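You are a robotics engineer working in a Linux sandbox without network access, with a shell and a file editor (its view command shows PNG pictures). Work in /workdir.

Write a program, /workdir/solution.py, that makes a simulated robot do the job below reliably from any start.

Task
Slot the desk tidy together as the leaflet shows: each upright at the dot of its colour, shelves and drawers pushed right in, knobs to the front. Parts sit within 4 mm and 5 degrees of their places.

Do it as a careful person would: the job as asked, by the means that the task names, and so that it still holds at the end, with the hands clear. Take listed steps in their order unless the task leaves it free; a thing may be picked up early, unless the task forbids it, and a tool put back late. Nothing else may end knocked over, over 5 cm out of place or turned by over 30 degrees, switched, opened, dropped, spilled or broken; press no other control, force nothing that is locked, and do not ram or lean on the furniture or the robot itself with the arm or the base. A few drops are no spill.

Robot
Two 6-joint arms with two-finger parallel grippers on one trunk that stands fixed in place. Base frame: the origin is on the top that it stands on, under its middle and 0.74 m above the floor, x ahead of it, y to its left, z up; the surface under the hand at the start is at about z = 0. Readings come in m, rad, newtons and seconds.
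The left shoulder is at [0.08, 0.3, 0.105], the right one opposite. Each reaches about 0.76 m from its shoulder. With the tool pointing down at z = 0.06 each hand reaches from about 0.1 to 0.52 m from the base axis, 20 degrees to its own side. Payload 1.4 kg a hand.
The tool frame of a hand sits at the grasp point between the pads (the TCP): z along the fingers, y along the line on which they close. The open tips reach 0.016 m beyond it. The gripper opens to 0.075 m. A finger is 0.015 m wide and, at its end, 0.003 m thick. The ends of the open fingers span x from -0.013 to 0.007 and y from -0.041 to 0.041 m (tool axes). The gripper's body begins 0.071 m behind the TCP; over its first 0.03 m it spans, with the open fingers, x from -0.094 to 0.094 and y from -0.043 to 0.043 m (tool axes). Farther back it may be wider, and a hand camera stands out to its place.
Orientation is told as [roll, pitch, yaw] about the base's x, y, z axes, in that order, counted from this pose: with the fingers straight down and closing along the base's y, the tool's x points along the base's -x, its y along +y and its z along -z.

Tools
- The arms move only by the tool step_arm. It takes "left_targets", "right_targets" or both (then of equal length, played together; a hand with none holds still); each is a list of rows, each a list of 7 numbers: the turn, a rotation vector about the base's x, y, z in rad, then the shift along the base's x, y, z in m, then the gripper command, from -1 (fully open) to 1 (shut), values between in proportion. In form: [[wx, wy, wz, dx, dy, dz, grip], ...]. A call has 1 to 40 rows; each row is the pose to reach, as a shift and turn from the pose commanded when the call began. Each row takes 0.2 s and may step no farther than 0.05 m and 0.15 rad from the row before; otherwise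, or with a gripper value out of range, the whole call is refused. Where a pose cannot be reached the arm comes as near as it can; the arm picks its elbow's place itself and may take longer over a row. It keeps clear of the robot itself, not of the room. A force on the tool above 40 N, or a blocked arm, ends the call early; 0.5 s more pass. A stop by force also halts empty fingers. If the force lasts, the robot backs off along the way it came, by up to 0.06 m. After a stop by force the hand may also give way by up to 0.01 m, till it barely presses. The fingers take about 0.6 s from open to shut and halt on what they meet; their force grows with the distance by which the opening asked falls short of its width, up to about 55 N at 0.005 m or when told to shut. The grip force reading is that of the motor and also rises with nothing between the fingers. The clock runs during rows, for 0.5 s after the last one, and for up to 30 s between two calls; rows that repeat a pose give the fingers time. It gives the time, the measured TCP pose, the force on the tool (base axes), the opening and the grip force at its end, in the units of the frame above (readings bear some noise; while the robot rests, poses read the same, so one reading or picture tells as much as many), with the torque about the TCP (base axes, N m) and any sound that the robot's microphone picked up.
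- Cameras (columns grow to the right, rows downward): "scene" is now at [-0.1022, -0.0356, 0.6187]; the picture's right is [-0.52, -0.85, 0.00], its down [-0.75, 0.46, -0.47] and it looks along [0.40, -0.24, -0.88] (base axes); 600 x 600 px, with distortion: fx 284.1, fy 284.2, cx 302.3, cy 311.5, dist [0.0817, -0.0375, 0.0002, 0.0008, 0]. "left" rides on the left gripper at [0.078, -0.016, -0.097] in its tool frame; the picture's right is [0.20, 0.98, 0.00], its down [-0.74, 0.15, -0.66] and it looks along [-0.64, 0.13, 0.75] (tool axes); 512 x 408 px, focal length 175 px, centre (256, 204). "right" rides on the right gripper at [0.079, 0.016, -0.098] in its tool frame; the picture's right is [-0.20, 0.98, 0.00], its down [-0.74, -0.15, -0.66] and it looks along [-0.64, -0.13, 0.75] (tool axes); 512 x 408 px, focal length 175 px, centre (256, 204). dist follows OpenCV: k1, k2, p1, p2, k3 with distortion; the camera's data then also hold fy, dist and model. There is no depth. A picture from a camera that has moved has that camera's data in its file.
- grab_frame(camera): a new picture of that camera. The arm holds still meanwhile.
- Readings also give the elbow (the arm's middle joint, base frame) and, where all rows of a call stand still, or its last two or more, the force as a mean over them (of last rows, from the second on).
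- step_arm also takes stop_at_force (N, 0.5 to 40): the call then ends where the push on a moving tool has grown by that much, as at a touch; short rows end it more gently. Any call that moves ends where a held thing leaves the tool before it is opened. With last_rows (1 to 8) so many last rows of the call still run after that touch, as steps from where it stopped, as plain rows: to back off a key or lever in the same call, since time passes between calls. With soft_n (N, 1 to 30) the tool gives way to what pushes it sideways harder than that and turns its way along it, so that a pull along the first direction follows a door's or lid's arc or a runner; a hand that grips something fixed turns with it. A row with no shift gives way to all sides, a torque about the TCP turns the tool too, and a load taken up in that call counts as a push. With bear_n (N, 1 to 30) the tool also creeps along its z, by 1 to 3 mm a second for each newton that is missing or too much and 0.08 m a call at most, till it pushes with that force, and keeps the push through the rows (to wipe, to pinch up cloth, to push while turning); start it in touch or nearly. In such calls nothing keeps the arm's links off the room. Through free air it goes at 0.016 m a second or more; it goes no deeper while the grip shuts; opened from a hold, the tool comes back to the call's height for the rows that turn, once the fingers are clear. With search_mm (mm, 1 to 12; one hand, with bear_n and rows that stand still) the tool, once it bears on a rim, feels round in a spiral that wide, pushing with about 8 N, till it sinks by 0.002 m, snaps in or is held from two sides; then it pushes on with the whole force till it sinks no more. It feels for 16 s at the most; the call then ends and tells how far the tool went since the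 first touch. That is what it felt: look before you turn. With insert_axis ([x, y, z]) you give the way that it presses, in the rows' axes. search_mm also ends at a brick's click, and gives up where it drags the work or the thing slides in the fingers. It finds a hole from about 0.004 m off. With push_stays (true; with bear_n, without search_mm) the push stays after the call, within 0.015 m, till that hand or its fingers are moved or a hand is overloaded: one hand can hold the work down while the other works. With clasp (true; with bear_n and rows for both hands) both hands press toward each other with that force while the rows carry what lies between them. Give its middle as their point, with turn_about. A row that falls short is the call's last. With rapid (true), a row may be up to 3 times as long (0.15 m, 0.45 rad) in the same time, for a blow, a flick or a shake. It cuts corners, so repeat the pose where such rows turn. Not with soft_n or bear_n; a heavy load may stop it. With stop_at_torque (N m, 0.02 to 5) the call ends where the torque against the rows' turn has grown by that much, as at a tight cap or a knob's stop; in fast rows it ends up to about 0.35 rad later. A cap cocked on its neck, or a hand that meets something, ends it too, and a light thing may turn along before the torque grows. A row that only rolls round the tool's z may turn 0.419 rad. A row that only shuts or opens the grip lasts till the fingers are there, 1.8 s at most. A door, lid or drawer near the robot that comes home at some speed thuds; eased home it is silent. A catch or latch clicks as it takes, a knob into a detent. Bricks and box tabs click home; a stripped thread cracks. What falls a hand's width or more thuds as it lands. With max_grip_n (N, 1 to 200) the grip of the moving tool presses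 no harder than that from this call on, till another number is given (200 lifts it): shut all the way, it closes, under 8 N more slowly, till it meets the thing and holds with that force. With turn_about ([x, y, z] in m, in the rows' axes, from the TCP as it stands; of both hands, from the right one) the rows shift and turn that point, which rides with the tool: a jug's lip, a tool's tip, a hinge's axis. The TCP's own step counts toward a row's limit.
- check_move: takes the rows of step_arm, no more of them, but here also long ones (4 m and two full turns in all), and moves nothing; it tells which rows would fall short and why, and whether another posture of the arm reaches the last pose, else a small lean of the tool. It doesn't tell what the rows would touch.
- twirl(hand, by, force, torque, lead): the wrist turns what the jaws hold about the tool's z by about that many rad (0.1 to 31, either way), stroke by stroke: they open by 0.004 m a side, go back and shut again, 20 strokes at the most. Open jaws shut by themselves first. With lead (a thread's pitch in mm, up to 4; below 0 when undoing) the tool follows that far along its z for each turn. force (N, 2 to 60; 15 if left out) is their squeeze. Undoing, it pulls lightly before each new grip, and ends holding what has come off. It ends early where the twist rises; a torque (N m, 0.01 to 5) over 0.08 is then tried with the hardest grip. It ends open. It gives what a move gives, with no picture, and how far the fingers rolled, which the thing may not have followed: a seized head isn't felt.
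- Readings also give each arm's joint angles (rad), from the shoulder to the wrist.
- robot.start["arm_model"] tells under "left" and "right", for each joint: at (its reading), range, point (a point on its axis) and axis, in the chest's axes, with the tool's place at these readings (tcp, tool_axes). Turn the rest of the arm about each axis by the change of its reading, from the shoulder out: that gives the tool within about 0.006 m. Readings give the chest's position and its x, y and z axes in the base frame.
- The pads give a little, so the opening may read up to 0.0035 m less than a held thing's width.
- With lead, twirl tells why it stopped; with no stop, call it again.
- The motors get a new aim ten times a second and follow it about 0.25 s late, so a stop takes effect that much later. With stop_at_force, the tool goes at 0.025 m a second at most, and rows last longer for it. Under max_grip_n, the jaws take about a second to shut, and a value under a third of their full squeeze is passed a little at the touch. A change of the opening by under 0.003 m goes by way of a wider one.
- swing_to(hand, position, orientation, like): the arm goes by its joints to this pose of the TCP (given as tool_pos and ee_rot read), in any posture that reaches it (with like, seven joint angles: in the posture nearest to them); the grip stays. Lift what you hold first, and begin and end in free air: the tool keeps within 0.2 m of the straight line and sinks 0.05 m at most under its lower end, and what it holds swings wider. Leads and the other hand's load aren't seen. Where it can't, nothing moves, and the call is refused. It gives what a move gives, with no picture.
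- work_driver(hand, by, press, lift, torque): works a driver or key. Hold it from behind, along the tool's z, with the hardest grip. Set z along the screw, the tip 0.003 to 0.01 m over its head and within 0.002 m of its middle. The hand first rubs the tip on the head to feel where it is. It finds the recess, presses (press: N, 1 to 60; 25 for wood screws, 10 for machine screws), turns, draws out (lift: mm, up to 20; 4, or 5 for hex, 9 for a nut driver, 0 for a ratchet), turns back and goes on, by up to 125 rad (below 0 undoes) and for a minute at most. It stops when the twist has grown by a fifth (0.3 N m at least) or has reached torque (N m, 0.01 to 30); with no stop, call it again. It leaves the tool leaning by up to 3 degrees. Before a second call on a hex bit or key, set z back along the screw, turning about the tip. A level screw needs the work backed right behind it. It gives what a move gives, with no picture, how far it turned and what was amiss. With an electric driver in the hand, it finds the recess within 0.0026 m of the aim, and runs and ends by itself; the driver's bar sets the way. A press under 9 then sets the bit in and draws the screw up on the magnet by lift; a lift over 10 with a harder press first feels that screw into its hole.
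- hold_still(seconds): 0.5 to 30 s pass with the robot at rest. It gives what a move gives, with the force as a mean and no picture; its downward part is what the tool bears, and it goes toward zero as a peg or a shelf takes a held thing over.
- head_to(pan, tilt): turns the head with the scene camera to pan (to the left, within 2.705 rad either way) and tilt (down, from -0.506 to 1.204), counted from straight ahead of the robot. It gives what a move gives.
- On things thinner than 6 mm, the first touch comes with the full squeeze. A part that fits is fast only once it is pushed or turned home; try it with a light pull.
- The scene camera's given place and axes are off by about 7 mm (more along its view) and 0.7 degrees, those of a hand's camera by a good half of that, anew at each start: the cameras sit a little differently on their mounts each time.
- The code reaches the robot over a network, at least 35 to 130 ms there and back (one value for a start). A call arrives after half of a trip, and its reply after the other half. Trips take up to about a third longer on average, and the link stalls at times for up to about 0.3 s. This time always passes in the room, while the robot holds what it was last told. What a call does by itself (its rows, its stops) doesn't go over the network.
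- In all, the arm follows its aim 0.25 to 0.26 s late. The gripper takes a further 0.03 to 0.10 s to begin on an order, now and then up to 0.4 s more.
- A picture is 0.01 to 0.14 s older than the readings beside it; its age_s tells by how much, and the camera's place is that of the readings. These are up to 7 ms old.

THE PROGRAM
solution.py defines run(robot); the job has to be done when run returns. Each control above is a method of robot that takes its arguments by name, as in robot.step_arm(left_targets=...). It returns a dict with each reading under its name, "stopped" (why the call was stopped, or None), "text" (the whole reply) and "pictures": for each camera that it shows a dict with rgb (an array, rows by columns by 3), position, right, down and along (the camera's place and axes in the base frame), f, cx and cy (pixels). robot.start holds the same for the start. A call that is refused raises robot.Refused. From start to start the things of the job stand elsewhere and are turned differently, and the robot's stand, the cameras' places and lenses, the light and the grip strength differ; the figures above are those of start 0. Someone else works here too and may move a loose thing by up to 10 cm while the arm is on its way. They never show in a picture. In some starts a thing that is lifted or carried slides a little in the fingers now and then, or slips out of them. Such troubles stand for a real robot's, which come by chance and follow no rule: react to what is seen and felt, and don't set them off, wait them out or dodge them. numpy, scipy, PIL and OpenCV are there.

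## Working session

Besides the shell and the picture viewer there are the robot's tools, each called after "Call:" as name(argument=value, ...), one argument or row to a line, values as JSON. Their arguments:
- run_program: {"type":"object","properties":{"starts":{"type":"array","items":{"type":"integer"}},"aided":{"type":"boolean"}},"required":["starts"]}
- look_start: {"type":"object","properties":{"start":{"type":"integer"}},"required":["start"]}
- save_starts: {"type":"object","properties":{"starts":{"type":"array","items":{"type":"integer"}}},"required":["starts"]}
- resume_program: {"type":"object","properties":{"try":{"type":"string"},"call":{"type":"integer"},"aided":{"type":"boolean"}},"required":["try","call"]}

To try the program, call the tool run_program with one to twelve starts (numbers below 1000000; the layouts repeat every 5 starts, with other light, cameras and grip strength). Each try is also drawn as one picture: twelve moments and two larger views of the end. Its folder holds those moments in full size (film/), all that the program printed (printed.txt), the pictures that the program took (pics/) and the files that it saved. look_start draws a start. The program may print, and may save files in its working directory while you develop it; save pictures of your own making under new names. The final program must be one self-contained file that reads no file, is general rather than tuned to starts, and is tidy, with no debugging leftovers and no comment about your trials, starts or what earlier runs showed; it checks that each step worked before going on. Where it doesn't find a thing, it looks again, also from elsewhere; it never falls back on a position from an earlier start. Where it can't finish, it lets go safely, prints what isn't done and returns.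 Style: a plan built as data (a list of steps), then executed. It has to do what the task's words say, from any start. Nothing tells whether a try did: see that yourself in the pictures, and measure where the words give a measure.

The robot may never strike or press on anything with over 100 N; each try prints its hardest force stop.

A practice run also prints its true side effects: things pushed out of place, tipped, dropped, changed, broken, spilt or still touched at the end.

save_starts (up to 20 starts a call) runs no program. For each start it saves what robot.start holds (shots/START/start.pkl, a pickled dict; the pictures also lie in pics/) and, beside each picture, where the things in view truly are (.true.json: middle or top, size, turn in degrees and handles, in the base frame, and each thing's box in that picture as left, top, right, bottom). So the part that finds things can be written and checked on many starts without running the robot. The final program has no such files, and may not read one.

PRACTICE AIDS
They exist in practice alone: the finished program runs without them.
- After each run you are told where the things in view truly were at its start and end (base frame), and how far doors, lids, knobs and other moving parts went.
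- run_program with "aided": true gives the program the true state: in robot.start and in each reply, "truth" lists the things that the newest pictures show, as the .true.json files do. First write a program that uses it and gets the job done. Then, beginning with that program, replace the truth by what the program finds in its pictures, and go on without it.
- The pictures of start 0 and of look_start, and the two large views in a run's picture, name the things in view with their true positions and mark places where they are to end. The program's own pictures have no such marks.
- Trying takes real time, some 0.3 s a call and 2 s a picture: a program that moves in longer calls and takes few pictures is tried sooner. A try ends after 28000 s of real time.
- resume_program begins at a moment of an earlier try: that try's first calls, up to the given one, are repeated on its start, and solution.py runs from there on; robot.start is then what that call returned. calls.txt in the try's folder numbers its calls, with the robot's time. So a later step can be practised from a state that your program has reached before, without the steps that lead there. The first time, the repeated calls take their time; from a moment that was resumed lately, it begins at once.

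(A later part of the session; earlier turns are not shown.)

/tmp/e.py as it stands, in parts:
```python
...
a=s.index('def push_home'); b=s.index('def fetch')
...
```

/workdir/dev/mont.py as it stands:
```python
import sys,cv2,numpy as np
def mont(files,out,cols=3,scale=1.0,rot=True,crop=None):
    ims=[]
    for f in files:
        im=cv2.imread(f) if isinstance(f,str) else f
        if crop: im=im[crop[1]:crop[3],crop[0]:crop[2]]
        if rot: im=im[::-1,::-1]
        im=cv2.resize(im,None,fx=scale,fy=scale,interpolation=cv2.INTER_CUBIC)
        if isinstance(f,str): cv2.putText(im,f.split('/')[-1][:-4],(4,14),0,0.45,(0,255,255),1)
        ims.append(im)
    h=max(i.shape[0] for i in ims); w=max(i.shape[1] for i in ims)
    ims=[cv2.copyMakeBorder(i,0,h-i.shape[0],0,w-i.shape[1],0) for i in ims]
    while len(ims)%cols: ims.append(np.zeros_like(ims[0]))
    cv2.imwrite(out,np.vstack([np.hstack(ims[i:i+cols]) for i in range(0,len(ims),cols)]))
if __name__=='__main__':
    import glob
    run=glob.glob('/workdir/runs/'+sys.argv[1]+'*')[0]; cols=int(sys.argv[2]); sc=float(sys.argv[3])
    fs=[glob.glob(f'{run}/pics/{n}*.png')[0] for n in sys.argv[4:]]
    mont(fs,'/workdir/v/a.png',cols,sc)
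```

```bash
cd /workdir; cat src/l_handle.py; sed -n 110,210p src/g_arm.py
```

```text
# ---------------------------------------------------------------- taking up and putting down

def drawn_back(hold, tool, clearance):
    """A tool pose at the part, drawn back until the fingertips are some mm clear of it."""
    way_out = hold.part.pose[:3, :3] @ hold.grip.way_out
    depth = min(np.max((hold.part.corners - tool[:3, 3]) @ way_out), 45 * MM)
    return hold.arm.link.eased(shift(*way_out * max(depth + (16 + clearance) * MM, 0)) @ tool)


def over(hold, clearance):
    return drawn_back(hold, hold.tool, clearance)


def check_grip(hold):
    if not hold.is_firm:
        debug("grip", hold.arm.opening)
        raise Trouble(f"the {hold.part.name} is not between the fingers")


def refit_held(bench, hold, view):
    """Learns from a picture whether a part has slid down or swung round in the fingers; tells if it was found."""
    arm, part, fits = hold.arm, hold.part, []
    near_finger = [0, 1, 2] if arm.hand == "left" else [3, 4, 5]
    view.blind = view.covered(apply(arm.pose, gripper_lumps(arm.opening)[near_finger + [6, 7]]), 1)
    others = [thing.body for thing in bench.known() if thing is not part]
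    taken, closing = arm.pose @ hold.first_seat, arm.pose[:3, 1]
    up = taken[:3, :3] @ hold.grip.way_out
    pads = frame(np.c_[cross(closing, up), closing, up], apply(arm.pose, 8 * MM * Z))
    for start, shifts, turns, reach in ((arm.pose @ hold.last_seat, (0.7, 0.4, 0.8), (0.5, 0.5, 0.5), 4),
                                        (at(*-3 * up) @ taken, (2, 0.4, 5), (0.5, 3, 0.5), 24),
                                        (at(*-5 * up) @ taken, (3, 0.5, 9), (0.7, 10, 0.7), 44)):
        fit = Fit(view, [(part.shape, start)], freedom(pads, shifts, turns), others, reach, HeldOutline)
        fits.append((fit.quality - 0.045 * len(fits), fit.motion @ start))
        debug("  held", part.name, round(fit.quality, 2), fit.count, tw(inverse(pads) @ fits[-1][1] @ inverse(taken) @ pads))
        keep("held", view, [(part.shape, start)], others, fit)
        if len(fits) > 1 and max(quality for quality, _ in fits) > 0.62:
            break
    quality, pose = max(fits, key=itemgetter(0))
    if quality > 0.35:
        part.seat = inverse(arm.pose) @ pose
        if quality > fits[0][0]:
            hold.last_seat = part.seat
    return quality > 0.35


def close_in(bench, hold):
    """Brings the open fingers round a part; tells False if that has been moved or the hand cannot get there."""
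    arm, part, root, expected = hold.arm, hold.part, hold.part.root, hold.part.pose
    arm.set_fingers(hold.grip.opening * MM)
    bench.reach(arm, over(hold, 35))
    if not bench.sight(arm, root):
        arm.shun(arm.link.joints(hold.tool))
        if root.carrier is None:
            bench.inspect(root)
        elif root.carrier is Ground:
            seek(bench, root)
        return False
    if apart(expected, part.pose) > 0.025:
        return False
    arm.glide(over(hold, 8))
    view = bench.sight(arm, root)
    if not view or apart(expected, part.pose) > 0.03:
        return False
    if part is not root and not bench.refit(view, part, SEATED, 0.35):
        seek(bench, part)
        return False
    if arm.settle(over(hold, 6), tolerance=1.3 * MM) < 5 * MM:
        arm.glide(hold.tool, 0.005)
        if apart(arm.pose, hold.tool) < 10 * MM:
            return True
        arm.glide(over(hold, 8))
    arm.shun(arm.link.joints(hold.tool))
    return False


def pick(bench, hold):
    """Takes a part up, or out of the other hand; tells False if the hold has to be chosen anew."""
    arm, part, root = hold.arm, hold.part, hold.part.root
    try:
        if not close_in(bench, hold):
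            return False
    except Trouble:
        arm.shun(arm.link.joints(hold.tool))
        raise
    arm.set_fingers(0)
    astray = pose_twist(inverse(arm.pose) @ hold.tool)
    debug("gripped", part.name, tw(twist_pose(astray)), arm.opening)
    hold.origin = bench.hold.origin if bench.hold else (part.carrier, part.seat)
    hold.first_seat = hold.last_seat = twist_pose(astray * (1, 0, 1, 0, 1, 0)) @ inverse(hold.grip.pose)
    if bench.hold and not hold.is_firm:
        arm.set_fingers(hold.grip.opening * MM)
        arm.glide(over(hold, 20))
        return False
    if bench.hold:
        release(bench, arm, hold.first_seat)
    part.put(arm, hold.first_seat)
    bench.hold = hold
    check_grip(hold)
    lifted = at(z=hold.kind.lift) @ arm.pose
    arm.glide(between(arm.pose, lifted, 0.6), 0.004)
    arm.settle(arm.link.eased(lifted, 0), tolerance=4 * MM)
    bench.doubt.widen(root, (1, 1, 0.3))
    check_grip(hold)
    if not refit_held(bench, hold, arm.look()):
        raise Trouble(f"the {part.name} does not show in the hand")
    return True


def release(bench, carrier, seat):
    """Opens the fingers round the held part, which now sits in a carrier or on the table, and lifts them clear."""
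    hold, bench.hold = bench.hold, None
    arm, part = hold.arm, hold.part
    arm.relax()
    if carrier is None:
        bench.stand(part, seat, 4)
    else:
        part.put(carrier, seat)
    arm.set_fingers(min(hold.grip.thickness + 10, hold.grip.opening) * MM)
    arm.glide(drawn_back(hold, arm.pose, 10), 0.006)


def set_down(bench, carrier, seat):
    """Puts the held part down in a carrier or on the table, feeling round a little if it stays up."""
    hold = bench.hold
    arm, part = hold.arm, hold.part

    def tool(x=0, y=0, z=0):
        return at(x, y, z) @ (seat if carrier is None else carrier.pose @ seat) @ inverse(part.seat)

    bench.reach(arm, tool(z=hold.kind.lift))
    check_grip(hold)
    view = arm.look()
    if isinstance(carrier, Thing):
        bench.find(arm, view, carrier)
    refit_held(bench, hold, view)
    for x, y in ((0, 0), (1, 1), (-1, -1), (1, -1), (-1, 1)):
        arm.settle(arm.link.eased(tool(x, y, hold.kind.lift - 5)), tolerance=2 * MM)
        arm.glide(tool(x, y, -4), 0.003)
        if (arm.pose - tool())[2, 3] < 9 * MM:
            break
    release(bench, carrier, seat)
    bench.sight(arm, part.root)


def hold_out(bench, pose):
    """Takes the held part to a pose in the air."""
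    hold = bench.hold
    bench.reach(hold.arm, pose @ inverse(hold.part.seat))
    check_grip(hold)
    refit_held(bench, hold, hold.arm.look())


def put_away(bench):
    """Puts the held part back where it came from, or else on the table: upright, or as it hangs from the hand."""
    hold, choices = bench.hold, [bench.hold.origin]
    for carrier, lie in ((None, np.eye(4)), (Ground, grip_pose((0, 0, 0), 90, 0) @ hold.part.seat)):
        places = table_places(bench, hold.part, lie)
        rooms = hand_room(hold.arm, places @ inverse(hold.part.seat))
        choices += [(carrier, pose) for pose in places[np.argsort(-rooms)[:30:10]]]
    for carrier, seat in choices:
        pose = seat if carrier is None else carrier.pose @ seat
        if bench.hold and hold.is_firm and is_clear(bench, hold, pose[None], -4 * MM):
            with suppress(Trouble):
                set_down(bench, carrier, seat)


def place_base(bench, step):
    """Carries the base to where the hands have room for all steps."""
    for _ in range(4):
        goal = best_base_pose(bench)
        hold, pose = best_carry(bench, goal)
        if pick(bench, hold):
            set_down(bench, None, pose)
            if apart(pose, goal) < 0.02 and rehearse(bench, bench.base.pose, SCANT / 2):
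                return
    raise Trouble("the base cannot be brought within reach")


def fetch(bench, step):
    """Takes up a part for a step, by way of another place or hand if it cannot go straight to the tidy."""
    for _ in range(10):
        moves = (best_move(bench, step, least, least < ENOUGH) for least in (ENOUGH, SCANT / 4, SCANT))
        move = next(filter(None, moves), None)
        if move is None:
            raise Trouble(f"no hand can bring the {step.parts[0]} to its place")
        hold, interlude = move
        if pick(bench, hold):
            if interlude is None:
                return
            interlude()
    raise Trouble(f"the {step.parts[0]} cannot be taken up")


        start = self.pose
        twist = pose_twist(inverse(start) @ pose)
        count = 1 + int(max(norm(twist[:3]), 0.2 * norm(twist[3:])) / step)
        return self.solve([between(start, pose, (k + 1) / count) for k in range(count)])

    def glide(self, pose, step=0.008):
        self.move(self.straight(pose, step))

    def settle(self, pose, point=(0, 0, 0), tolerance=0.9 * MM):
        """In free air: goes straight to a pose, and again until a point of the tool is there; gives the miss."""
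        for try_number in range(4):
            self.glide(pose)
            miss = max(norm(apply(self.pose, point) - apply(pose, point)), 0.12 * turn_between(pose, self.pose))
            debug("  settle", (self.link.joints(pose) - self.joints) * 1000, self.way, round(miss / MM, 2))
            if miss < tolerance or (try_number and miss > BLOCKED):
                break
        return miss

    def press(self, poses, point, forces):
        """In touch: goes on from the first of some poses, the soft joints wound up to push at a point of the tool."""
        path, commands = self.solve(poses), []
        for before, joints, force in zip(path, path[1:], forces[1:]):
            giving = np.linalg.solve(self.link.twists(joints), np.r_[force * 0.3 * MM, 0, 0, 0])
            lead = np.clip((joints - before + giving) / 6e-4, -1, 1) * self.link.friction(joints)
            commands.append(joints + lead + force @ self.link.levers(joints, point) / STIFFNESS)
        self.way = np.zeros(6)
        if not self.send(commands + commands[-1:]):
            raise Blocked(f"the {self.hand} arm was stopped")

    def relax(self):
        self.way = np.zeros(6)
        self.send([self.joints] * 2)

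    def set_fingers(self, width):
        if width != self.width:
            self.width = width
            self.send([self.aim] * 3)

    def find_fingers(self, view):
        """Learns from a picture of the open fingers where the camera truly sits."""
        view.pose = self.given_mount
        fingers = [(Wires(finger_lines(self.hand, self.opening)), np.eye(4))]
        fit = Fit(view, fingers, freedom(view.pose, (3, 3, 5), 0.3), reach=30)
        debug("fingers", self.hand, round(fit.quality, 2), tw(inverse(view.pose) @ inverse(fit.motion) @ view.pose))
        if fit.quality > 0.6:
            self.mount, self.calibrated = inverse(fit.motion) @ self.given_mount, True

    def look(self):
        view = View(self.robot.grab_frame(camera=self.hand)["pictures"][self.hand])
        self.joints = self.told.joints(view.read @ inverse(self.given_mount))
        if not self.calibrated and self.opening > 0.06:
            self.find_fingers(view)
        view.pose = self.camera
        view.blind = view.covered(apply(self.pose, gripper_lumps(self.opening)), 1)
        return view

    def hulls(self):
        pose, places = self.link.unfold(self.joints)
        links = [rod(first, last, LINK_RADIUS) for first, last in zip(places, places[1:])]
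        hand = [*gripper_hulls(round(self.opening / MM)), rod(self.mount[:3, 3], CAMERA_STALK, CAMERA_RADIUS)]
        return [(hull, np.eye(4)) for hull in links] + [(hull, pose) for hull in hand] + [self.link.column]

    def covers(self, view, rim):
        """The pixels of another camera's picture that this arm may hide."""
        return view.covered([apply(pose, hull.corners) for hull, pose in self.hulls()], rim)


class Head:
    """The scene camera, with what the pictures teach about how it sits."""

    def __init__(self, robot, arms):
        self.robot, self.arms = robot, arms
        self.read, self.fix = np.eye(4), np.eye(4)

    @property
    def camera(self):
        return self.read @ self.fix

    @property
    def twists(self):
        return freedom(self.camera, 1, 1)

    @property
    def give(self):
        return freedom(self.camera, 0.7, 0.1)

    def correct(self, amounts):
        self.fix = self.fix @ twist_pose(amounts * np.repeat((MM, DEG), 3))

    def look(self):
        view = View(self.robot.grab_frame(camera="scene")["pictures"]["scene"])
        self.read = view.read
        view.pose = self.camera
        view.blind = np.any([arm.covers(view, 4) for arm in self.arms], axis=0)
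        return view
```

```bash
cd /workdir; python3 dev/mont.py 030_start135 3 1.15 308 315 338 343 347 352; ls runs/030_start135/pics | sed -n '150,175p' | tr '\n' ' '
```

```text
402_left.png 406_left.json 406_left.png 419_left.json 419_left.png 424_left.json 424_left.png 438_left.json 438_left.png 443_left.json 443_left.png 455_left.json 455_left.png 460_left.json 460_left.png 471_left.json 471_left.png 474_left.json 474_left.png 486_left.json 486_left.png 491_left.json 491_left.png 504_scene.json 504_scene.png 506_left.json Traceback (most recent call last):
  File "/workdir/dev/mont.py", line 18, in <module>
    fs=[glob.glob(f'{run}/pics/{n}*.png')[0] for n in sys.argv[4:]]
        ~~~~~~~~~~~~~~~~~~~~~~~~~~~~~~~~~^^^
IndexError: list index out of range
```

View /workdir/v/a.png

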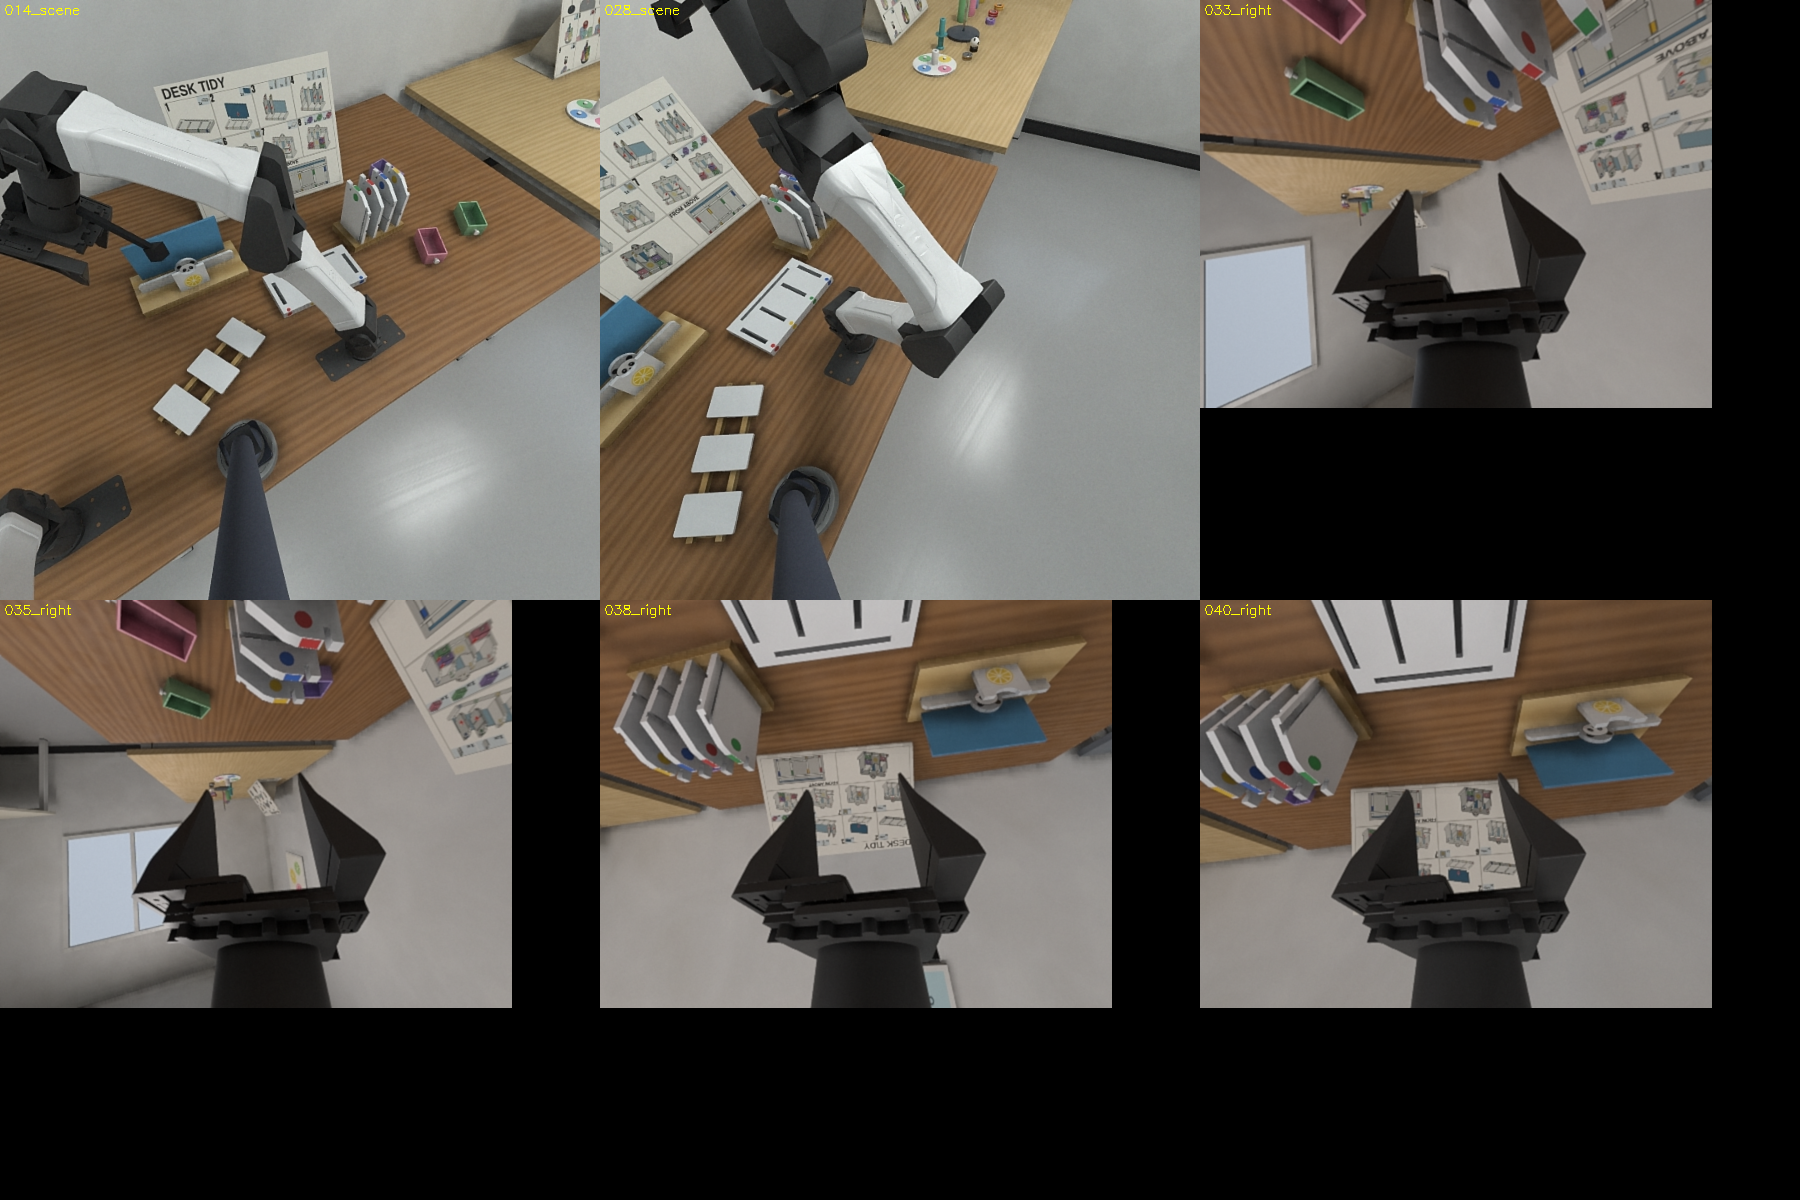

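```bash
cd /workdir; ls runs/030_start135/pics/*.png | sed 's/.*\///' | awk -F_ '$1>290 && $1<380' | tr '\n' ' '; L=$(ls runs/030_start135/pics/*.png | sed 's/.*\///' | awk -F_ '$1>305 && $1<360 {print $1}' | tr '\n' ' '); echo $L; python3 dev/mont.py 030_start135 3 1.1 $(echo $L | awk '{print $1,$4,$5,$6,$7,$8}') && echo built
```

```text
297_right.png 301_right.png 306_right.png 308_right.png 327_right.png 332_right.png 334_scene.png 337_left.png 339_left.png 346_left.png 348_left.png 350_left.png 353_left.png 378_left.png 306 308 327 332 334 337 339 346 348 350 353
built
```

```bash
cd /workdir; cat > dev/at.py <<'EOF'
"""at.py run cols scale t0 t1 ... : montage of the pictures taken nearest to some times"""
import sys,glob,re
sys.path.insert(0,'/workdir/dev')
from mont import mont
run=glob.glob('/workdir/runs/'+sys.argv[1]+'*')[0]
ts=[float(l.split()[1]) for l in open(run+'/calls.txt') if 'grab_frame' in l]
ps=sorted((p for p in glob.glob(run+'/pics/*.png') if not p.split('/')[-1].startswith('000')),key=lambda p:int(p.split('/')[-1].split('_')[0]))
print(len(ts),len(ps))
fs=[ps[min(range(len(ts)),key=lambda i:abs(ts[i]-float(t)))] for t in sys.argv[4:]]
print([f.split('/')[-1] for f in fs])
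mont(fs,'/workdir/v/a.png',int(sys.argv[2]),float(sys.argv[3]))
EOF
python3 dev/at.py 030_start135 3 1.1 705 717 761.4 773.2 780.4 784.8
```

```text
139 139
['346_left.png', '353_left.png', '378_left.png', '383_left.png', '387_left.png', '392_left.png']
```

View /workdir/v/a.png

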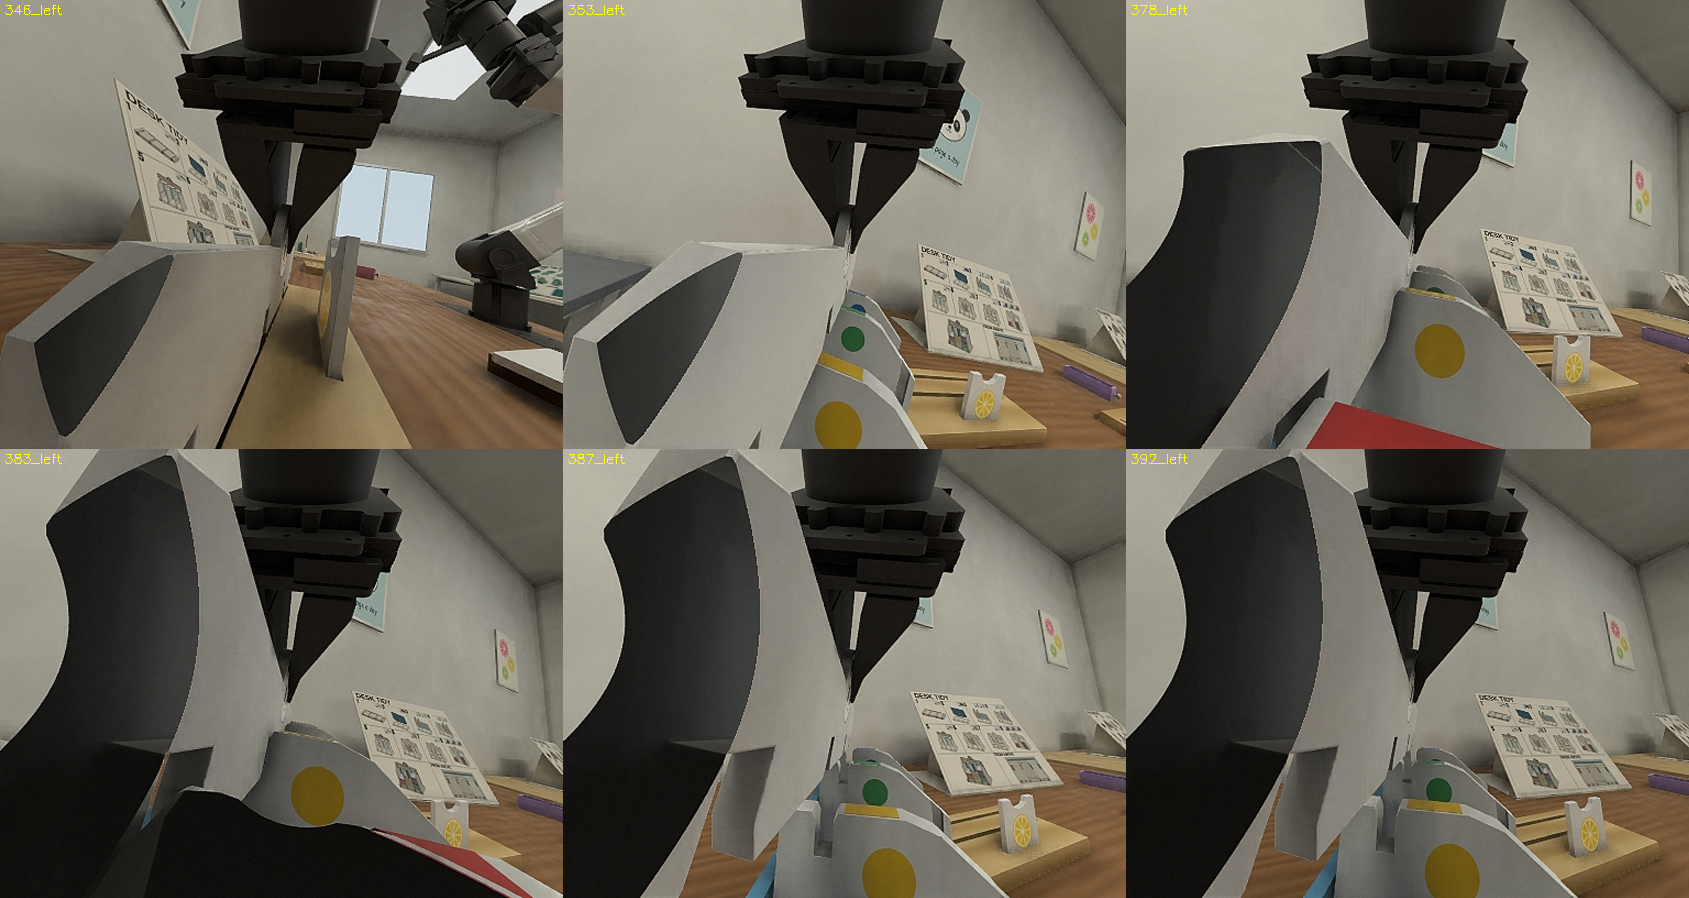

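```bash
cd /workdir; awk '/STEP 11/{f=1} f' runs/030_start150/debug.txt | grep -vE "learn|candidate|refit|offsets|find |settle|held " | cut -c1-170 | grep -vE "> (hover|touch|slide|untilt|sink|work in|lower|lift|sweep)" | head -70; ls runs/030_start150; cat dev/e4.py | head -60; cat dev/lib.py
```

```text
1116.5 STEP 11 push in the upper right shelf 
1116.5 locate base 0.57 [ 328.04 -381.07   -0.74   -0.77    0.44 -156.42]
1116.5 locate pink drawer 0.0 [0. 0. 0. 0. 0. 0.]
1116.5 locate mint drawer 0.0 [0. 0. 0. 0. 0. 0.]
1116.5 locate purple drawer 0.6 [ 465.82 -691.     -1.26    0.25   -0.12  -77.46]
1116.5 zones [array([-1.05, -0.87]), array([-0.65, -0.13]), array([0.33, 1.03])]
1116.5 hold push in the upper right shelf shelf 1 right 1 66
1116.5 hold push in the upper right shelf shelf 1 right 1 66
1116.5 stopover shelf 1 right [207.66 -97.86  14.     0.     0.   -63.99]
1121.3 travel right 0.025 2 1.1 [1.23 0.65 1.17 1.31 1.59 0.84]
1137.7 gripped shelf 1 [ 0.92 -2.32  1.    0.38  0.04  0.42] 0.0558
1140.6 travel right 0.025 2 0.34 [0.84 0.24 1.84 1.04 1.58 0.49]
1143.3 TROUBLE the right arm was stopped on its way
1147.0 travel right 0.025 2 0.95 [-0.3  -0.87  1.9  -0.5   1.57  0.  ]
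1156.6 locate base 0.57 [ 327.63 -380.9    -0.45   -0.87    0.43 -156.5 ]
1156.6 locate pink drawer 0.0 [0. 0. 0. 0. 0. 0.]
1156.6 locate mint drawer 0.0 [0. 0. 0. 0. 0. 0.]
1156.6 locate purple drawer 0.63 [ 466.41 -690.78   -1.31    0.06   -0.06  -80.72]
1156.6 zones [array([-1.05, -0.85]), array([-0.65, -0.13]), array([0.33, 1.03])]
1156.6 travel right 0.025 2 0.92 [1.19 0.2  1.27 1.4  1.59 0.06]
1168.8 travel right 0.025 2 0.97 [-0.3  -0.87  1.9  -0.5   1.57  0.  ]
1178.6 travel left 0.025 2 0.87 [ 1.13 -0.04  1.45  1.32  1.69 -0.07]
1186.8 travel left 0.025 2 0.87 [-0.3  -0.87  1.9  -0.5   1.57  0.  ]
1195.2 travel right 0.025 2 0.89 [ 1.3  -0.13  1.52  1.26  1.81  0.46]
1203.7    lie 1.25 [0.83 0.86 0.82 0.88] 0.0 [140.72  49.63  18.17   0.09   0.12 -65.79]
1203.7    lie 1.17 [0.86 0.86 0.82 0.86] 0.0 [ 140.71   49.7    18.08  -97.69 -151.06   -0.22]
1203.7    lie 0.94 [0.74 0.75 0.7  0.75] 0.0 [137.94  58.98  -2.49  13.17 -11.7  114.14]
1203.7    lie 1.25 [0.85 0.86 0.82 0.87] 0.0 [140.72  49.61  18.21   0.07   0.14 -65.79]
1203.7    lie 0.95 [0.7  0.76 0.7  0.76] 0.0 [ 137.96   58.9    -2.46 -142.63   90.9    17.92]
1203.7    lie 0.95 [0.67 0.77 0.75 0.74] 0.0 [138.48  57.84  -0.83  27.99 -23.58 110.61]
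1203.7    lie 0.96 [0.71 0.74 0.69 0.76] 0.0 [ 138.13   58.37   -1.3   -90.39 -141.83  -13.37]
1203.7    lie 1.15 [0.85 0.87 0.82 0.86] 0.0 [ 140.72   49.71   18.04 -150.99   97.69    0.19]
1203.7    lie 1.04 [0.71 0.74 0.72 0.76] 0.0 [137.69  59.78  -4.59  12.21  16.38 -64.07]
1203.7    lie 0.92 [0.74 0.78 0.75 0.75] 0.0 [ 137.8    59.51   -3.92 -132.49   84.15   34.6 ]
1203.7    lie 1.04 [0.72 0.77 0.72 0.77] 0.0 [137.75  59.65  -4.3   12.58  15.81 -64.22]
1203.7    lie 0.89 [0.69 0.73 0.69 0.69] 0.0 [138.47  57.89  -1.13  26.65 -23.55 110.77]
1203.7    lie 0.94 [0.7  0.77 0.71 0.77] 0.0 [ 137.77   59.54   -4.01  -87.91 -138.42  -16.77]
1203.7    lie 1.15 [0.86 0.82 0.86 0.82] 0.0 [143.08  50.65  18.07   0.65   0.1  114.21]
1203.7    lie 1.16 [0.88 0.82 0.86 0.82] 0.0 [ 143.1    50.68   18.03  -97.52 -150.71    0.08]
1203.7    lie 1.16 [0.85 0.87 0.82 0.87] 0.0 [ 140.73   49.68   18.1  -151.02   97.7     0.15]
1203.7    lie 1.24 [0.86 0.86 0.82 0.86] 0.0 [140.72  49.62  18.18   0.13   0.12 -65.79]
1203.7    lie 1.24 [0.82 0.86 0.82 0.86] 0.0 [140.72  49.61  18.21   0.07   0.13 -65.78]
1203.7    lie 1.15 [0.82 0.87 0.81 0.86] 0.0 [ 140.74   49.66   18.1  -151.02   97.72    0.21]
1203.7    lie 1.17 [0.82 0.86 0.82 0.86] 0.0 [ 140.71   49.67   18.12  -97.68 -151.05   -0.2 ]
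1203.7    lie 1.16 [0.82 0.88 0.82 0.87] 0.0 [140.72  49.66  18.11   0.15  -0.14 114.19]
1203.7 FALLEN shelf 1 0.84 [140.72  49.61  15.21   0.07   0.13 -65.78] [0.14 0.05 0.02]
1203.7 travel right 0.025 2 0.89 [-0.3  -0.87  1.9  -0.5   1.57  0.  ]
1216.4 locate base 0.57 [ 327.57 -380.93   -0.19   -0.85    0.32 -156.47]
1216.4 locate pink drawer 0.0 [0. 0. 0. 0. 0. 0.]
1216.4 locate mint drawer 0.0 [0. 0. 0. 0. 0. 0.]
1216.4 locate purple drawer 0.61 [ 465.37 -689.65   -0.19    0.14   -0.07  -80.92]
1216.4 zones [array([-1.05, -0.87]), array([-0.65, -0.13]), array([0.33, 1.03])]
1216.4 hold push in the upper right shelf shelf 1 right 1 66
1216.4 hold push in the upper right shelf shelf 1 right 1 66
1216.4 stopover shelf 1 right [ 382.73 -111.72   20.     -0.     -0.    -92.  ]
1220.9 travel right 0.025 2 1.06 [1.2  0.6  1.25 1.28 1.59 0.84]
1237.0 gripped shelf 1 [-1.18  0.34  1.23  0.2   0.13  0.06] 0.0558
1239.8 travel right 0.025 3 0.32 [0.45 0.7  1.14 1.28 1.59 0.54]
1252.3 hold push in the upper right shelf shelf 1 right 1 66
1253.7 travel right 0.025 2 0.34 [0.61 0.21 1.76 0.95 1.74 0.7 ]
1267.0 gripped shelf 1 [-1.03  0.32 -0.94  0.08  0.14  0.23] 0.0558
1269.8 travel right 0.025 2 0.42 [ 0.45 -0.49  2.26  1.38  1.98  1.68]
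1274.8 == tuck shelf 1 0 [1 1 1]
1303.8 locate base 0.57 [ 327.95 -383.77   -1.96    0.15    0.13 -156.19]
1303.8   > check    [-2.06 -1.16 68.29 -0.14  0.26  0.37] F [ 2.6 -1.2 -1.6] seen 
1309.9 travel right 0.025 2 0.08 [-0.15 -0.44  1.96  1.41  1.75  0.71]
1312.1 seen shelf 1 believed -21.6 [(0.92, -20.3), (0.91, -19.1), (0.91, -20.8), (0.59, -18.5)]
1312.1 push right [ 0.    0.64 -0.77] [-0.   -0.77 -0.64]
1314.7 travel right 0.025 3 0.3 [ 0.38 -0.49  2.28  1.33  2.29  1.6 ]
1323.0   > nudge 71.3 [-1.3  0.6 -1.5]
calls.txt
debug.txt
film
film.png
log.pkl
pics
printed.txt
solution.py
state0.pkl
state1.pkl
state10.pkl
state11.pkl
state12.pkl
state13.pkl
state2.pkl
state3.pkl
state4.pkl
state5.pkl
state6.pkl
state7.pkl
state8.pkl
state9.pkl
trace.pkl
PEEK = False
def peek(t, tag, play=None):
    a = t.hold.arm; F = t.mouth[:3, :3].T @ a.force * t.signs; m = t.measured; seen = ''
    if PEEK and play != 0:
        with supposing(t.bench):
            view = a.look(); b = t.bench; r = b.base
            fit = Fit(view, b.group(r, r.pose), freedom(view.pose, 2, 0.6), b.strangers(r), 8)
            r.seat = fit.motion @ r.pose
            refit_held(b, t.hold, view); seen = t.measured
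    debug(f'  > {tag:8s}', m, 'F', F.round(1), 'seen', seen)
_run = run
def run(robot):
    try: _run(robot)
    finally: save_log()
def peek_push(b, a, step, depth): debug('  > nudge', round(depth, 1), ((b.base.pose @ step.mouth)[:3, :3].T @ a.force).round(1))
import glob,pickle,sys,time
for f in sorted(glob.glob('/workdir/src/[a-y]_*.py')): exec(compile(open(f).read(),f,'exec'))
np.set_printoptions(precision=3,suppress=True,linewidth=170)
def load(run): return pickle.load(open(glob.glob(f'/workdir/runs/{run}*/log.pkl')[0],'rb'))
def draw(view,bodies,others=(),s=3,box=None,rot=True,pad=15,gain=1.0):
    o=Outline(view,bodies,others,2)
    im=np.clip(view.rgb[...,::-1]*gain,0,255).astype(np.uint8)
    if box is None:
        box=[0,0,*view.size] if not o.count else [*np.maximum(o.pixels.min(0)-pad,0).astype(int),*np.minimum(o.pixels.max(0)+pad,view.size).astype(int)]
    c=cv2.resize(im[box[1]:box[3],box[0]:box[2]],None,fx=s,fy=s,interpolation=cv2.INTER_CUBIC)
    if o.count:
        m,_=o.support(np.zeros(o.count),0.8)
        for p,k in zip(o.pixels,m):
            q=((p-box[:2]+0.5)*s-0.5)*8
            cv2.circle(c,(int(q[0]),int(q[1])),8,(0,255,0) if k>0.4 else (0,0,255),-1,cv2.LINE_AA,3)
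    return c[::-1,::-1].copy() if rot else c
def show(ims,cols=2,out='/workdir/v/a.png',maxw=1600):
    h=max(i.shape[0] for i in ims); w=max(i.shape[1] for i in ims)
    ims=[cv2.copyMakeBorder(i,0,h-i.shape[0],0,w-i.shape[1],0) for i in ims]
    while len(ims)%cols: ims.append(np.zeros_like(ims[0]))
    im=np.vstack([np.hstack(ims[i:i+cols]) for i in range(0,len(ims),cols)])
    k=min(1,maxw/im.shape[1],maxw/im.shape[0])
    if k<1: im=cv2.resize(im,None,fx=k,fy=k,interpolation=cv2.INTER_AREA)
    cv2.imwrite(out,im)
def tw(T): t=pose_twist(T); return np.round(np.r_[t[:3]/MM,t[3:]/DEG],2)
exec(open('/workdir/dev/prelude.py').read())
class FakeRobot: start=pickle.load(open('/workdir/shots/3/start.pkl','rb'))
_b=None
def shapes():
    global _b
    if _b is None: _b={k:t.shape for k,t in Bench(FakeRobot).things.items()}
    return _b
def entry(e):
    v=View.__new__(View); v.rgb=(e['rgb'] if e['rgb'].ndim==3 else cv2.imdecode(e['rgb'],1)).astype(np.float32)
    for k in ('focal','centre','dist','read','pose'): setattr(v,k,e[k].copy())
    v.size=np.array(v.rgb.shape[1::-1]); v.blind=np.unpackbits(e['blind']).reshape(v.rgb.shape[:2]).astype(bool)
    S=shapes()
    return v,[(S[n],p) for n,p in e["bodies"] if n in S],[(S[n],p) for n,p in e["others"] if n in S]
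import json
def picture(path):
    p=json.load(open(path[:-4]+'.json')); p['rgb']=cv2.imread(path)[...,::-1].copy(); return p
def bench(n):
    b=Bench(FakeRobot); set_layout(b,n); return b
```

```bash
cd /workdir; awk '/STEP 12/{f=1} f' runs/030_start150/debug.txt | grep -vE "learn|candidate|refit|offsets|find |settle|held |lie " | cut -c1-170 | grep -vE "> (hover|touch|slide|untilt|sink|work in|lower|lift|sweep)|travel" | head -40; grep -n "114[0-3]\.[0-9] s" runs/030_start150/calls.txt;  awk '$1>=1137 && $1<=1144' runs/030_start150/debug.txt | cut -c1-200 | grep -v learn; cat dev/prelude.py | head -120
```

```text
1347.1 STEP 12 push in the pink drawer 
1347.1 locate base 0.56 [ 327.56 -380.85    0.23   -0.64    0.37 -156.37]
1347.1 locate pink drawer 0.0 [0. 0. 0. 0. 0. 0.]
1347.1 locate mint drawer 0.0 [0. 0. 0. 0. 0. 0.]
1347.1 zones [array([-1.05, -0.87]), array([-0.65, -0.13]), array([0.33, 1.03])]
1347.1 hold push in the pink drawer pink drawer right 0 40
1366.3 gripped pink drawer [-0.41  0.44 -1.1  -0.01 -0.19  0.03] 0.0482
1383.5 == tuck pink drawer 0 [1 1 1]
1422.4   > check    [ 0.19 -3.03 37.41 -1.84  0.11  0.11] F [ 3.9  1.4 -1.6] seen 
1429.9 seen pink drawer believed -51.1 [(0.82, -51.5), (0.82, -51.9), (0.78, -50.8), (0.32, -55.0)]
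1429.9 push right [-0.38  0.66 -0.64] [ 0.32 -0.56 -0.77]
1444.7   > nudge 40.1 [-1.9 -0.2 -2.4]
1447.1   > nudge 51.1 [-1.4  0.3 -1.8]
1449.5   > nudge 61.9 [-1.9  0.  -2.4]
1452.0   > nudge 71.3 [-3.2 -0.9 -1.6]
1454.4   > nudge 80.6 [-3.1  0.  -1.3]
1456.8   > nudge 89.7 [-1.6  0.2 -1.8]
1456.8 locate base 0.13 [ 465.67 -258.27   -0.32   -0.09    0.26  156.35]
1456.8 pushed pink drawer -51.5 -3.3 [ 0.8  2.3 -0.2]
1467.2 seen pink drawer believed 0.0 [(0.77, -0.8), (0.71, -1.7), (0.26, -21.0), (0.19, -7.5)]
1476.1 STEP 13 push in the mint drawer 
1476.1 locate base 0.56 [ 329.02 -382.35    0.     -0.7     0.27 -157.05]
1476.1 locate mint drawer 0.0 [0. 0. 0. 0. 0. 0.]
1476.1 locate purple drawer 0.63 [ 466.31 -689.97   -0.57    0.12    0.03  -81.37]
1476.1 zones [array([-1.05, -0.87]), array([-0.65, -0.13]), array([0.33, 1.03])]
1476.1 TROUBLE no hand can bring the mint drawer to its place
1476.1 locate base 0.56 [ 329.3  -382.51   -0.24   -0.67    0.32 -157.04]
1476.1 zones [array([-1.05, -0.87]), array([-0.65, -0.13]), array([0.33, 1.03])]
1498.6 FALLEN mint drawer 0.88 [ 209.23 -778.17    2.12   -1.05   -0.82 -118.5 ] [ 0.2  -0.77  0.02]
1511.9 locate base 0.56 [ 329.25 -382.51   -0.12   -0.65    0.27 -156.99]
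1511.9 locate mint drawer 0.0 [0. 0. 0. 0. 0. 0.]
1511.9 zones [array([-1.05, -0.87]), array([-0.65, -0.13]), array([0.33, 1.03])]
1511.9 TROUBLE no hand can bring the mint drawer to its place
1511.9 locate base 0.57 [ 329.35 -382.61   -0.27   -0.7     0.31 -156.99]
1511.9 zones [array([-1.05, -0.87]), array([-0.65, -0.13]), array([0.33, 1.03])]
1530.8 FALLEN mint drawer 0.9 [ 212.32 -778.36    3.26   -1.     -0.92 -118.17] [ 0.21 -0.78  0.02]
1544.8 locate base 0.56 [ 329.36 -382.58   -0.13   -0.63    0.28 -157.  ]
1544.8 locate mint drawer 0.0 [0. 0. 0. 0. 0. 0.]
1544.8 zones [array([-1.05, -0.89]), array([-0.65, -0.13]), array([0.33, 1.03])]
1544.8 TROUBLE no hand can bring the mint drawer to its place
564:564 1140.6 s step_arm
565:565 1140.7 s grab_frame
566:566 1143.3 s step_arm
1137.7 gripped shelf 1 [ 0.92 -2.32  1.    0.38  0.04  0.42] 0.0558
1140.6   settle [-2.9  -2.39  6.63 -3.48  0.73  2.1 ] [ 1. -1. -1.  1. -1.  1.] 1.53
1140.6   held shelf 1 0.97 108 [-0.17 -0.02 -0.63 -0.05  0.54  2.16]
1140.6   held shelf 1 0.97 107 [-0.13 -0.04 -0.76  0.02  0.81  2.14]
1140.6 travel right 0.025 2 0.34 [0.84 0.24 1.84 1.04 1.58 0.49]
1143.3 NOTE stopped in row 10 (right hand): the held thing left the tool; the commanded pose is now the measured one ["right joints allow a turn about the tool's z of: [1.396, -2.793]", 'stopped in ro
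1143.3 TROUBLE the right arm was stopped on its way
import pickle, sys
np.set_printoptions(precision=2, suppress=True, linewidth=170)
LOG = []
def tw(T):
    t = pose_twist(T); return np.round(np.r_[t[:3] / MM, t[3:] / DEG], 2)
NOW = [0]
DEBUG = open('debug.txt', 'w', buffering=1) if __name__ != '__main__' and 'STUB' not in globals() else None
np.set_printoptions(legacy='1.25')
def debug(*a): print(f'{NOW[0]:6.1f}', *a, file=DEBUG)
NAMES = {}
def keep(tag, view, bodies, others, fit=None):
    if not hasattr(view, 'kept'): view.kept = cv2.imencode('.jpg', view.rgb.round().astype(np.uint8), [cv2.IMWRITE_JPEG_QUALITY, 96])[1]
    LOG.append(dict(tag=tag, t=NOW[0], rgb=view.kept, focal=view.focal, centre=view.centre, dist=view.dist, read=view.read, pose=view.pose.copy(), blind=np.packbits(view.blind),
        bodies=[(NAMES.get(id(s)), p) for s, p in bodies], others=[(NAMES.get(id(s)), p) for s, p in others], motion=None if fit is None else fit.motion, quality=None if fit is None else fit.quality))
TRACE = []
def trace(a):
    r = a.reply; h = a.hand; NOW[0] = r['t']
    if r['stopped'] or 'reach' in r['text'] or 'sound' in r['text'] or 'heard' in r['text']: debug('NOTE', r['stopped'], [l for l in r['text'].split('\n') if not l.startswith(('left_', 'right_', 'chest', 'head', 't:'))])
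    TRACE.append(dict(hand=h, t=r['t'], aim=a.aim.copy(), reading=a.joints.copy(), way=a.way.copy(), force=a.force.copy(), torque=np.array(r[h + '_torque']), q=np.array(r[h + '_joint angles']), pos=np.array(r[h+'_tool_pos']), text=r['text'][-300:]))
def which_layout(robot):
    L = robot.start.get('truth', [dict(name='desk tidy base', centre=(0.247, 0.114))])
    while isinstance(L, dict): L = L.get('things') or L.get('scene') or sum((v if isinstance(v, list) else [] for v in L.values()), [])
    c = [t['centre'] for t in L if t['name'] == 'desk tidy base'][0]
    return int(np.argmin([np.hypot(c[0] - x, c[1] - y) for x, y, _ in LAYOUTS['base']]))
def save_log():
    pickle.dump(TRACE, open('trace.pkl', 'wb'))
    pickle.dump(LOG, open('log.pkl', 'wb'))
TRUE = {'desk tidy base': 'base', 'long board holder': 'long holder', 'short board holder': 'short holder', 'desk tidy leaflet': 'leaflet',
        'pink mini drawer': 'pink drawer', 'green mini drawer': 'mint drawer', 'purple mini drawer': 'purple drawer'}
LAYOUTS = {'base': [(0.257,-0.309,-95),(0.297,0.102,-74),(0.248,0.089,-84),(0.247,0.114,-91),(0.259,0.105,-112)],
 'long holder': [(0.42,-0.063,-93),(0.387,0.402,-89),(0.416,0.364,-94),(0.421,0.387,-90),(0.386,0.404,-75)],
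 'short holder': [(0.327,-0.526,-90),(0.318,-0.13,-65),(0.2,-0.143,-88),(0.235,-0.119,-73),(0.146,-0.13,-68)],
 'shelf rest': [(0.171,-0.009,-65),(0.194,0.38,-69),(0.24,0.366,-85),(0.223,0.405,-77),(0.192,0.385,-101)],
 'pink drawer': [(0.18,-0.607,-117),(0.205,-0.274,-92),(0.224,-0.276,-92),(0.22,-0.269,-87),(0.237,-0.275,-94)],
 'mint drawer': [(0.194,-0.76,-120),(0.276,-0.393,-54),(0.199,-0.367,-89),(0.197,-0.368,-118),(0.254,-0.379,-55)],
 'purple drawer': [(0.452,-0.693,-85),(0.416,-0.303,-103),(0.362,-0.252,-83),(0.405,-0.18,-102),(0.48,-0.176,-73)]}
def set_layout(b, n):
    T = b.things
    NAMES.update({id(t.shape): k for k, t in T.items()})
    for k, v in LAYOUTS.items():
        T[k].put(None, on_table(v[n][0], v[n][1], v[n][2] * DEG) @ shift(y=0.006 * ('drawer' in k)))
    for c, x in (('green', -57), ('red', -19), ('blue', 19), ('yellow', 57)): T[c + ' upright'].put(T['short holder'], shift(x * MM))
_kit = unpacked_kit
def unpacked_kit():
    things = _kit(); NAMES.update({id(t.shape): k for k, t in things.items()}); return things

def checkpoint(b, number):
    if 'STUB' in globals(): return ''
    name = lambda c: None if c is None else 'Ground' if c is Ground else getattr(c, 'name', None) or c.hand
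    state = dict(number=number, t=NOW[0], things={k: (name(t.carrier), t.seat, t.place) for k, t in b.things.items()}, fitted={PLAN.index(s): p.name for s, p in b.fitted.items()}, doubt=b.doubt.matrix, head=(b.head.read, b.head.fix),
                 arms=[{k: v for k, v in vars(a).items() if k not in ('robot', 'link', 'told', 'reply')} for a in b.arms], links=[vars(a.link) for a in b.arms])
    pickle.dump(state, open(f'state{number}.pkl', 'wb')); return ''
def restore(b, state):
    owners = {**b.things, **{a.hand: a for a in b.arms}, None: None, 'Ground': Ground}
    for k, (c, seat, place) in state['things'].items(): t = b.things[k]; t.carrier, t.seat, t.place = owners[c], seat, place
    b.fitted = {PLAN[k]: b.things[p] for k, p in state['fitted'].items()}
    b.doubt.matrix = state['doubt']; b.head.read, b.head.fix = state['head']
    for a, v, l in zip(b.arms, state['arms'], state['links']): vars(a).update(v); vars(a.link).update(l)
```

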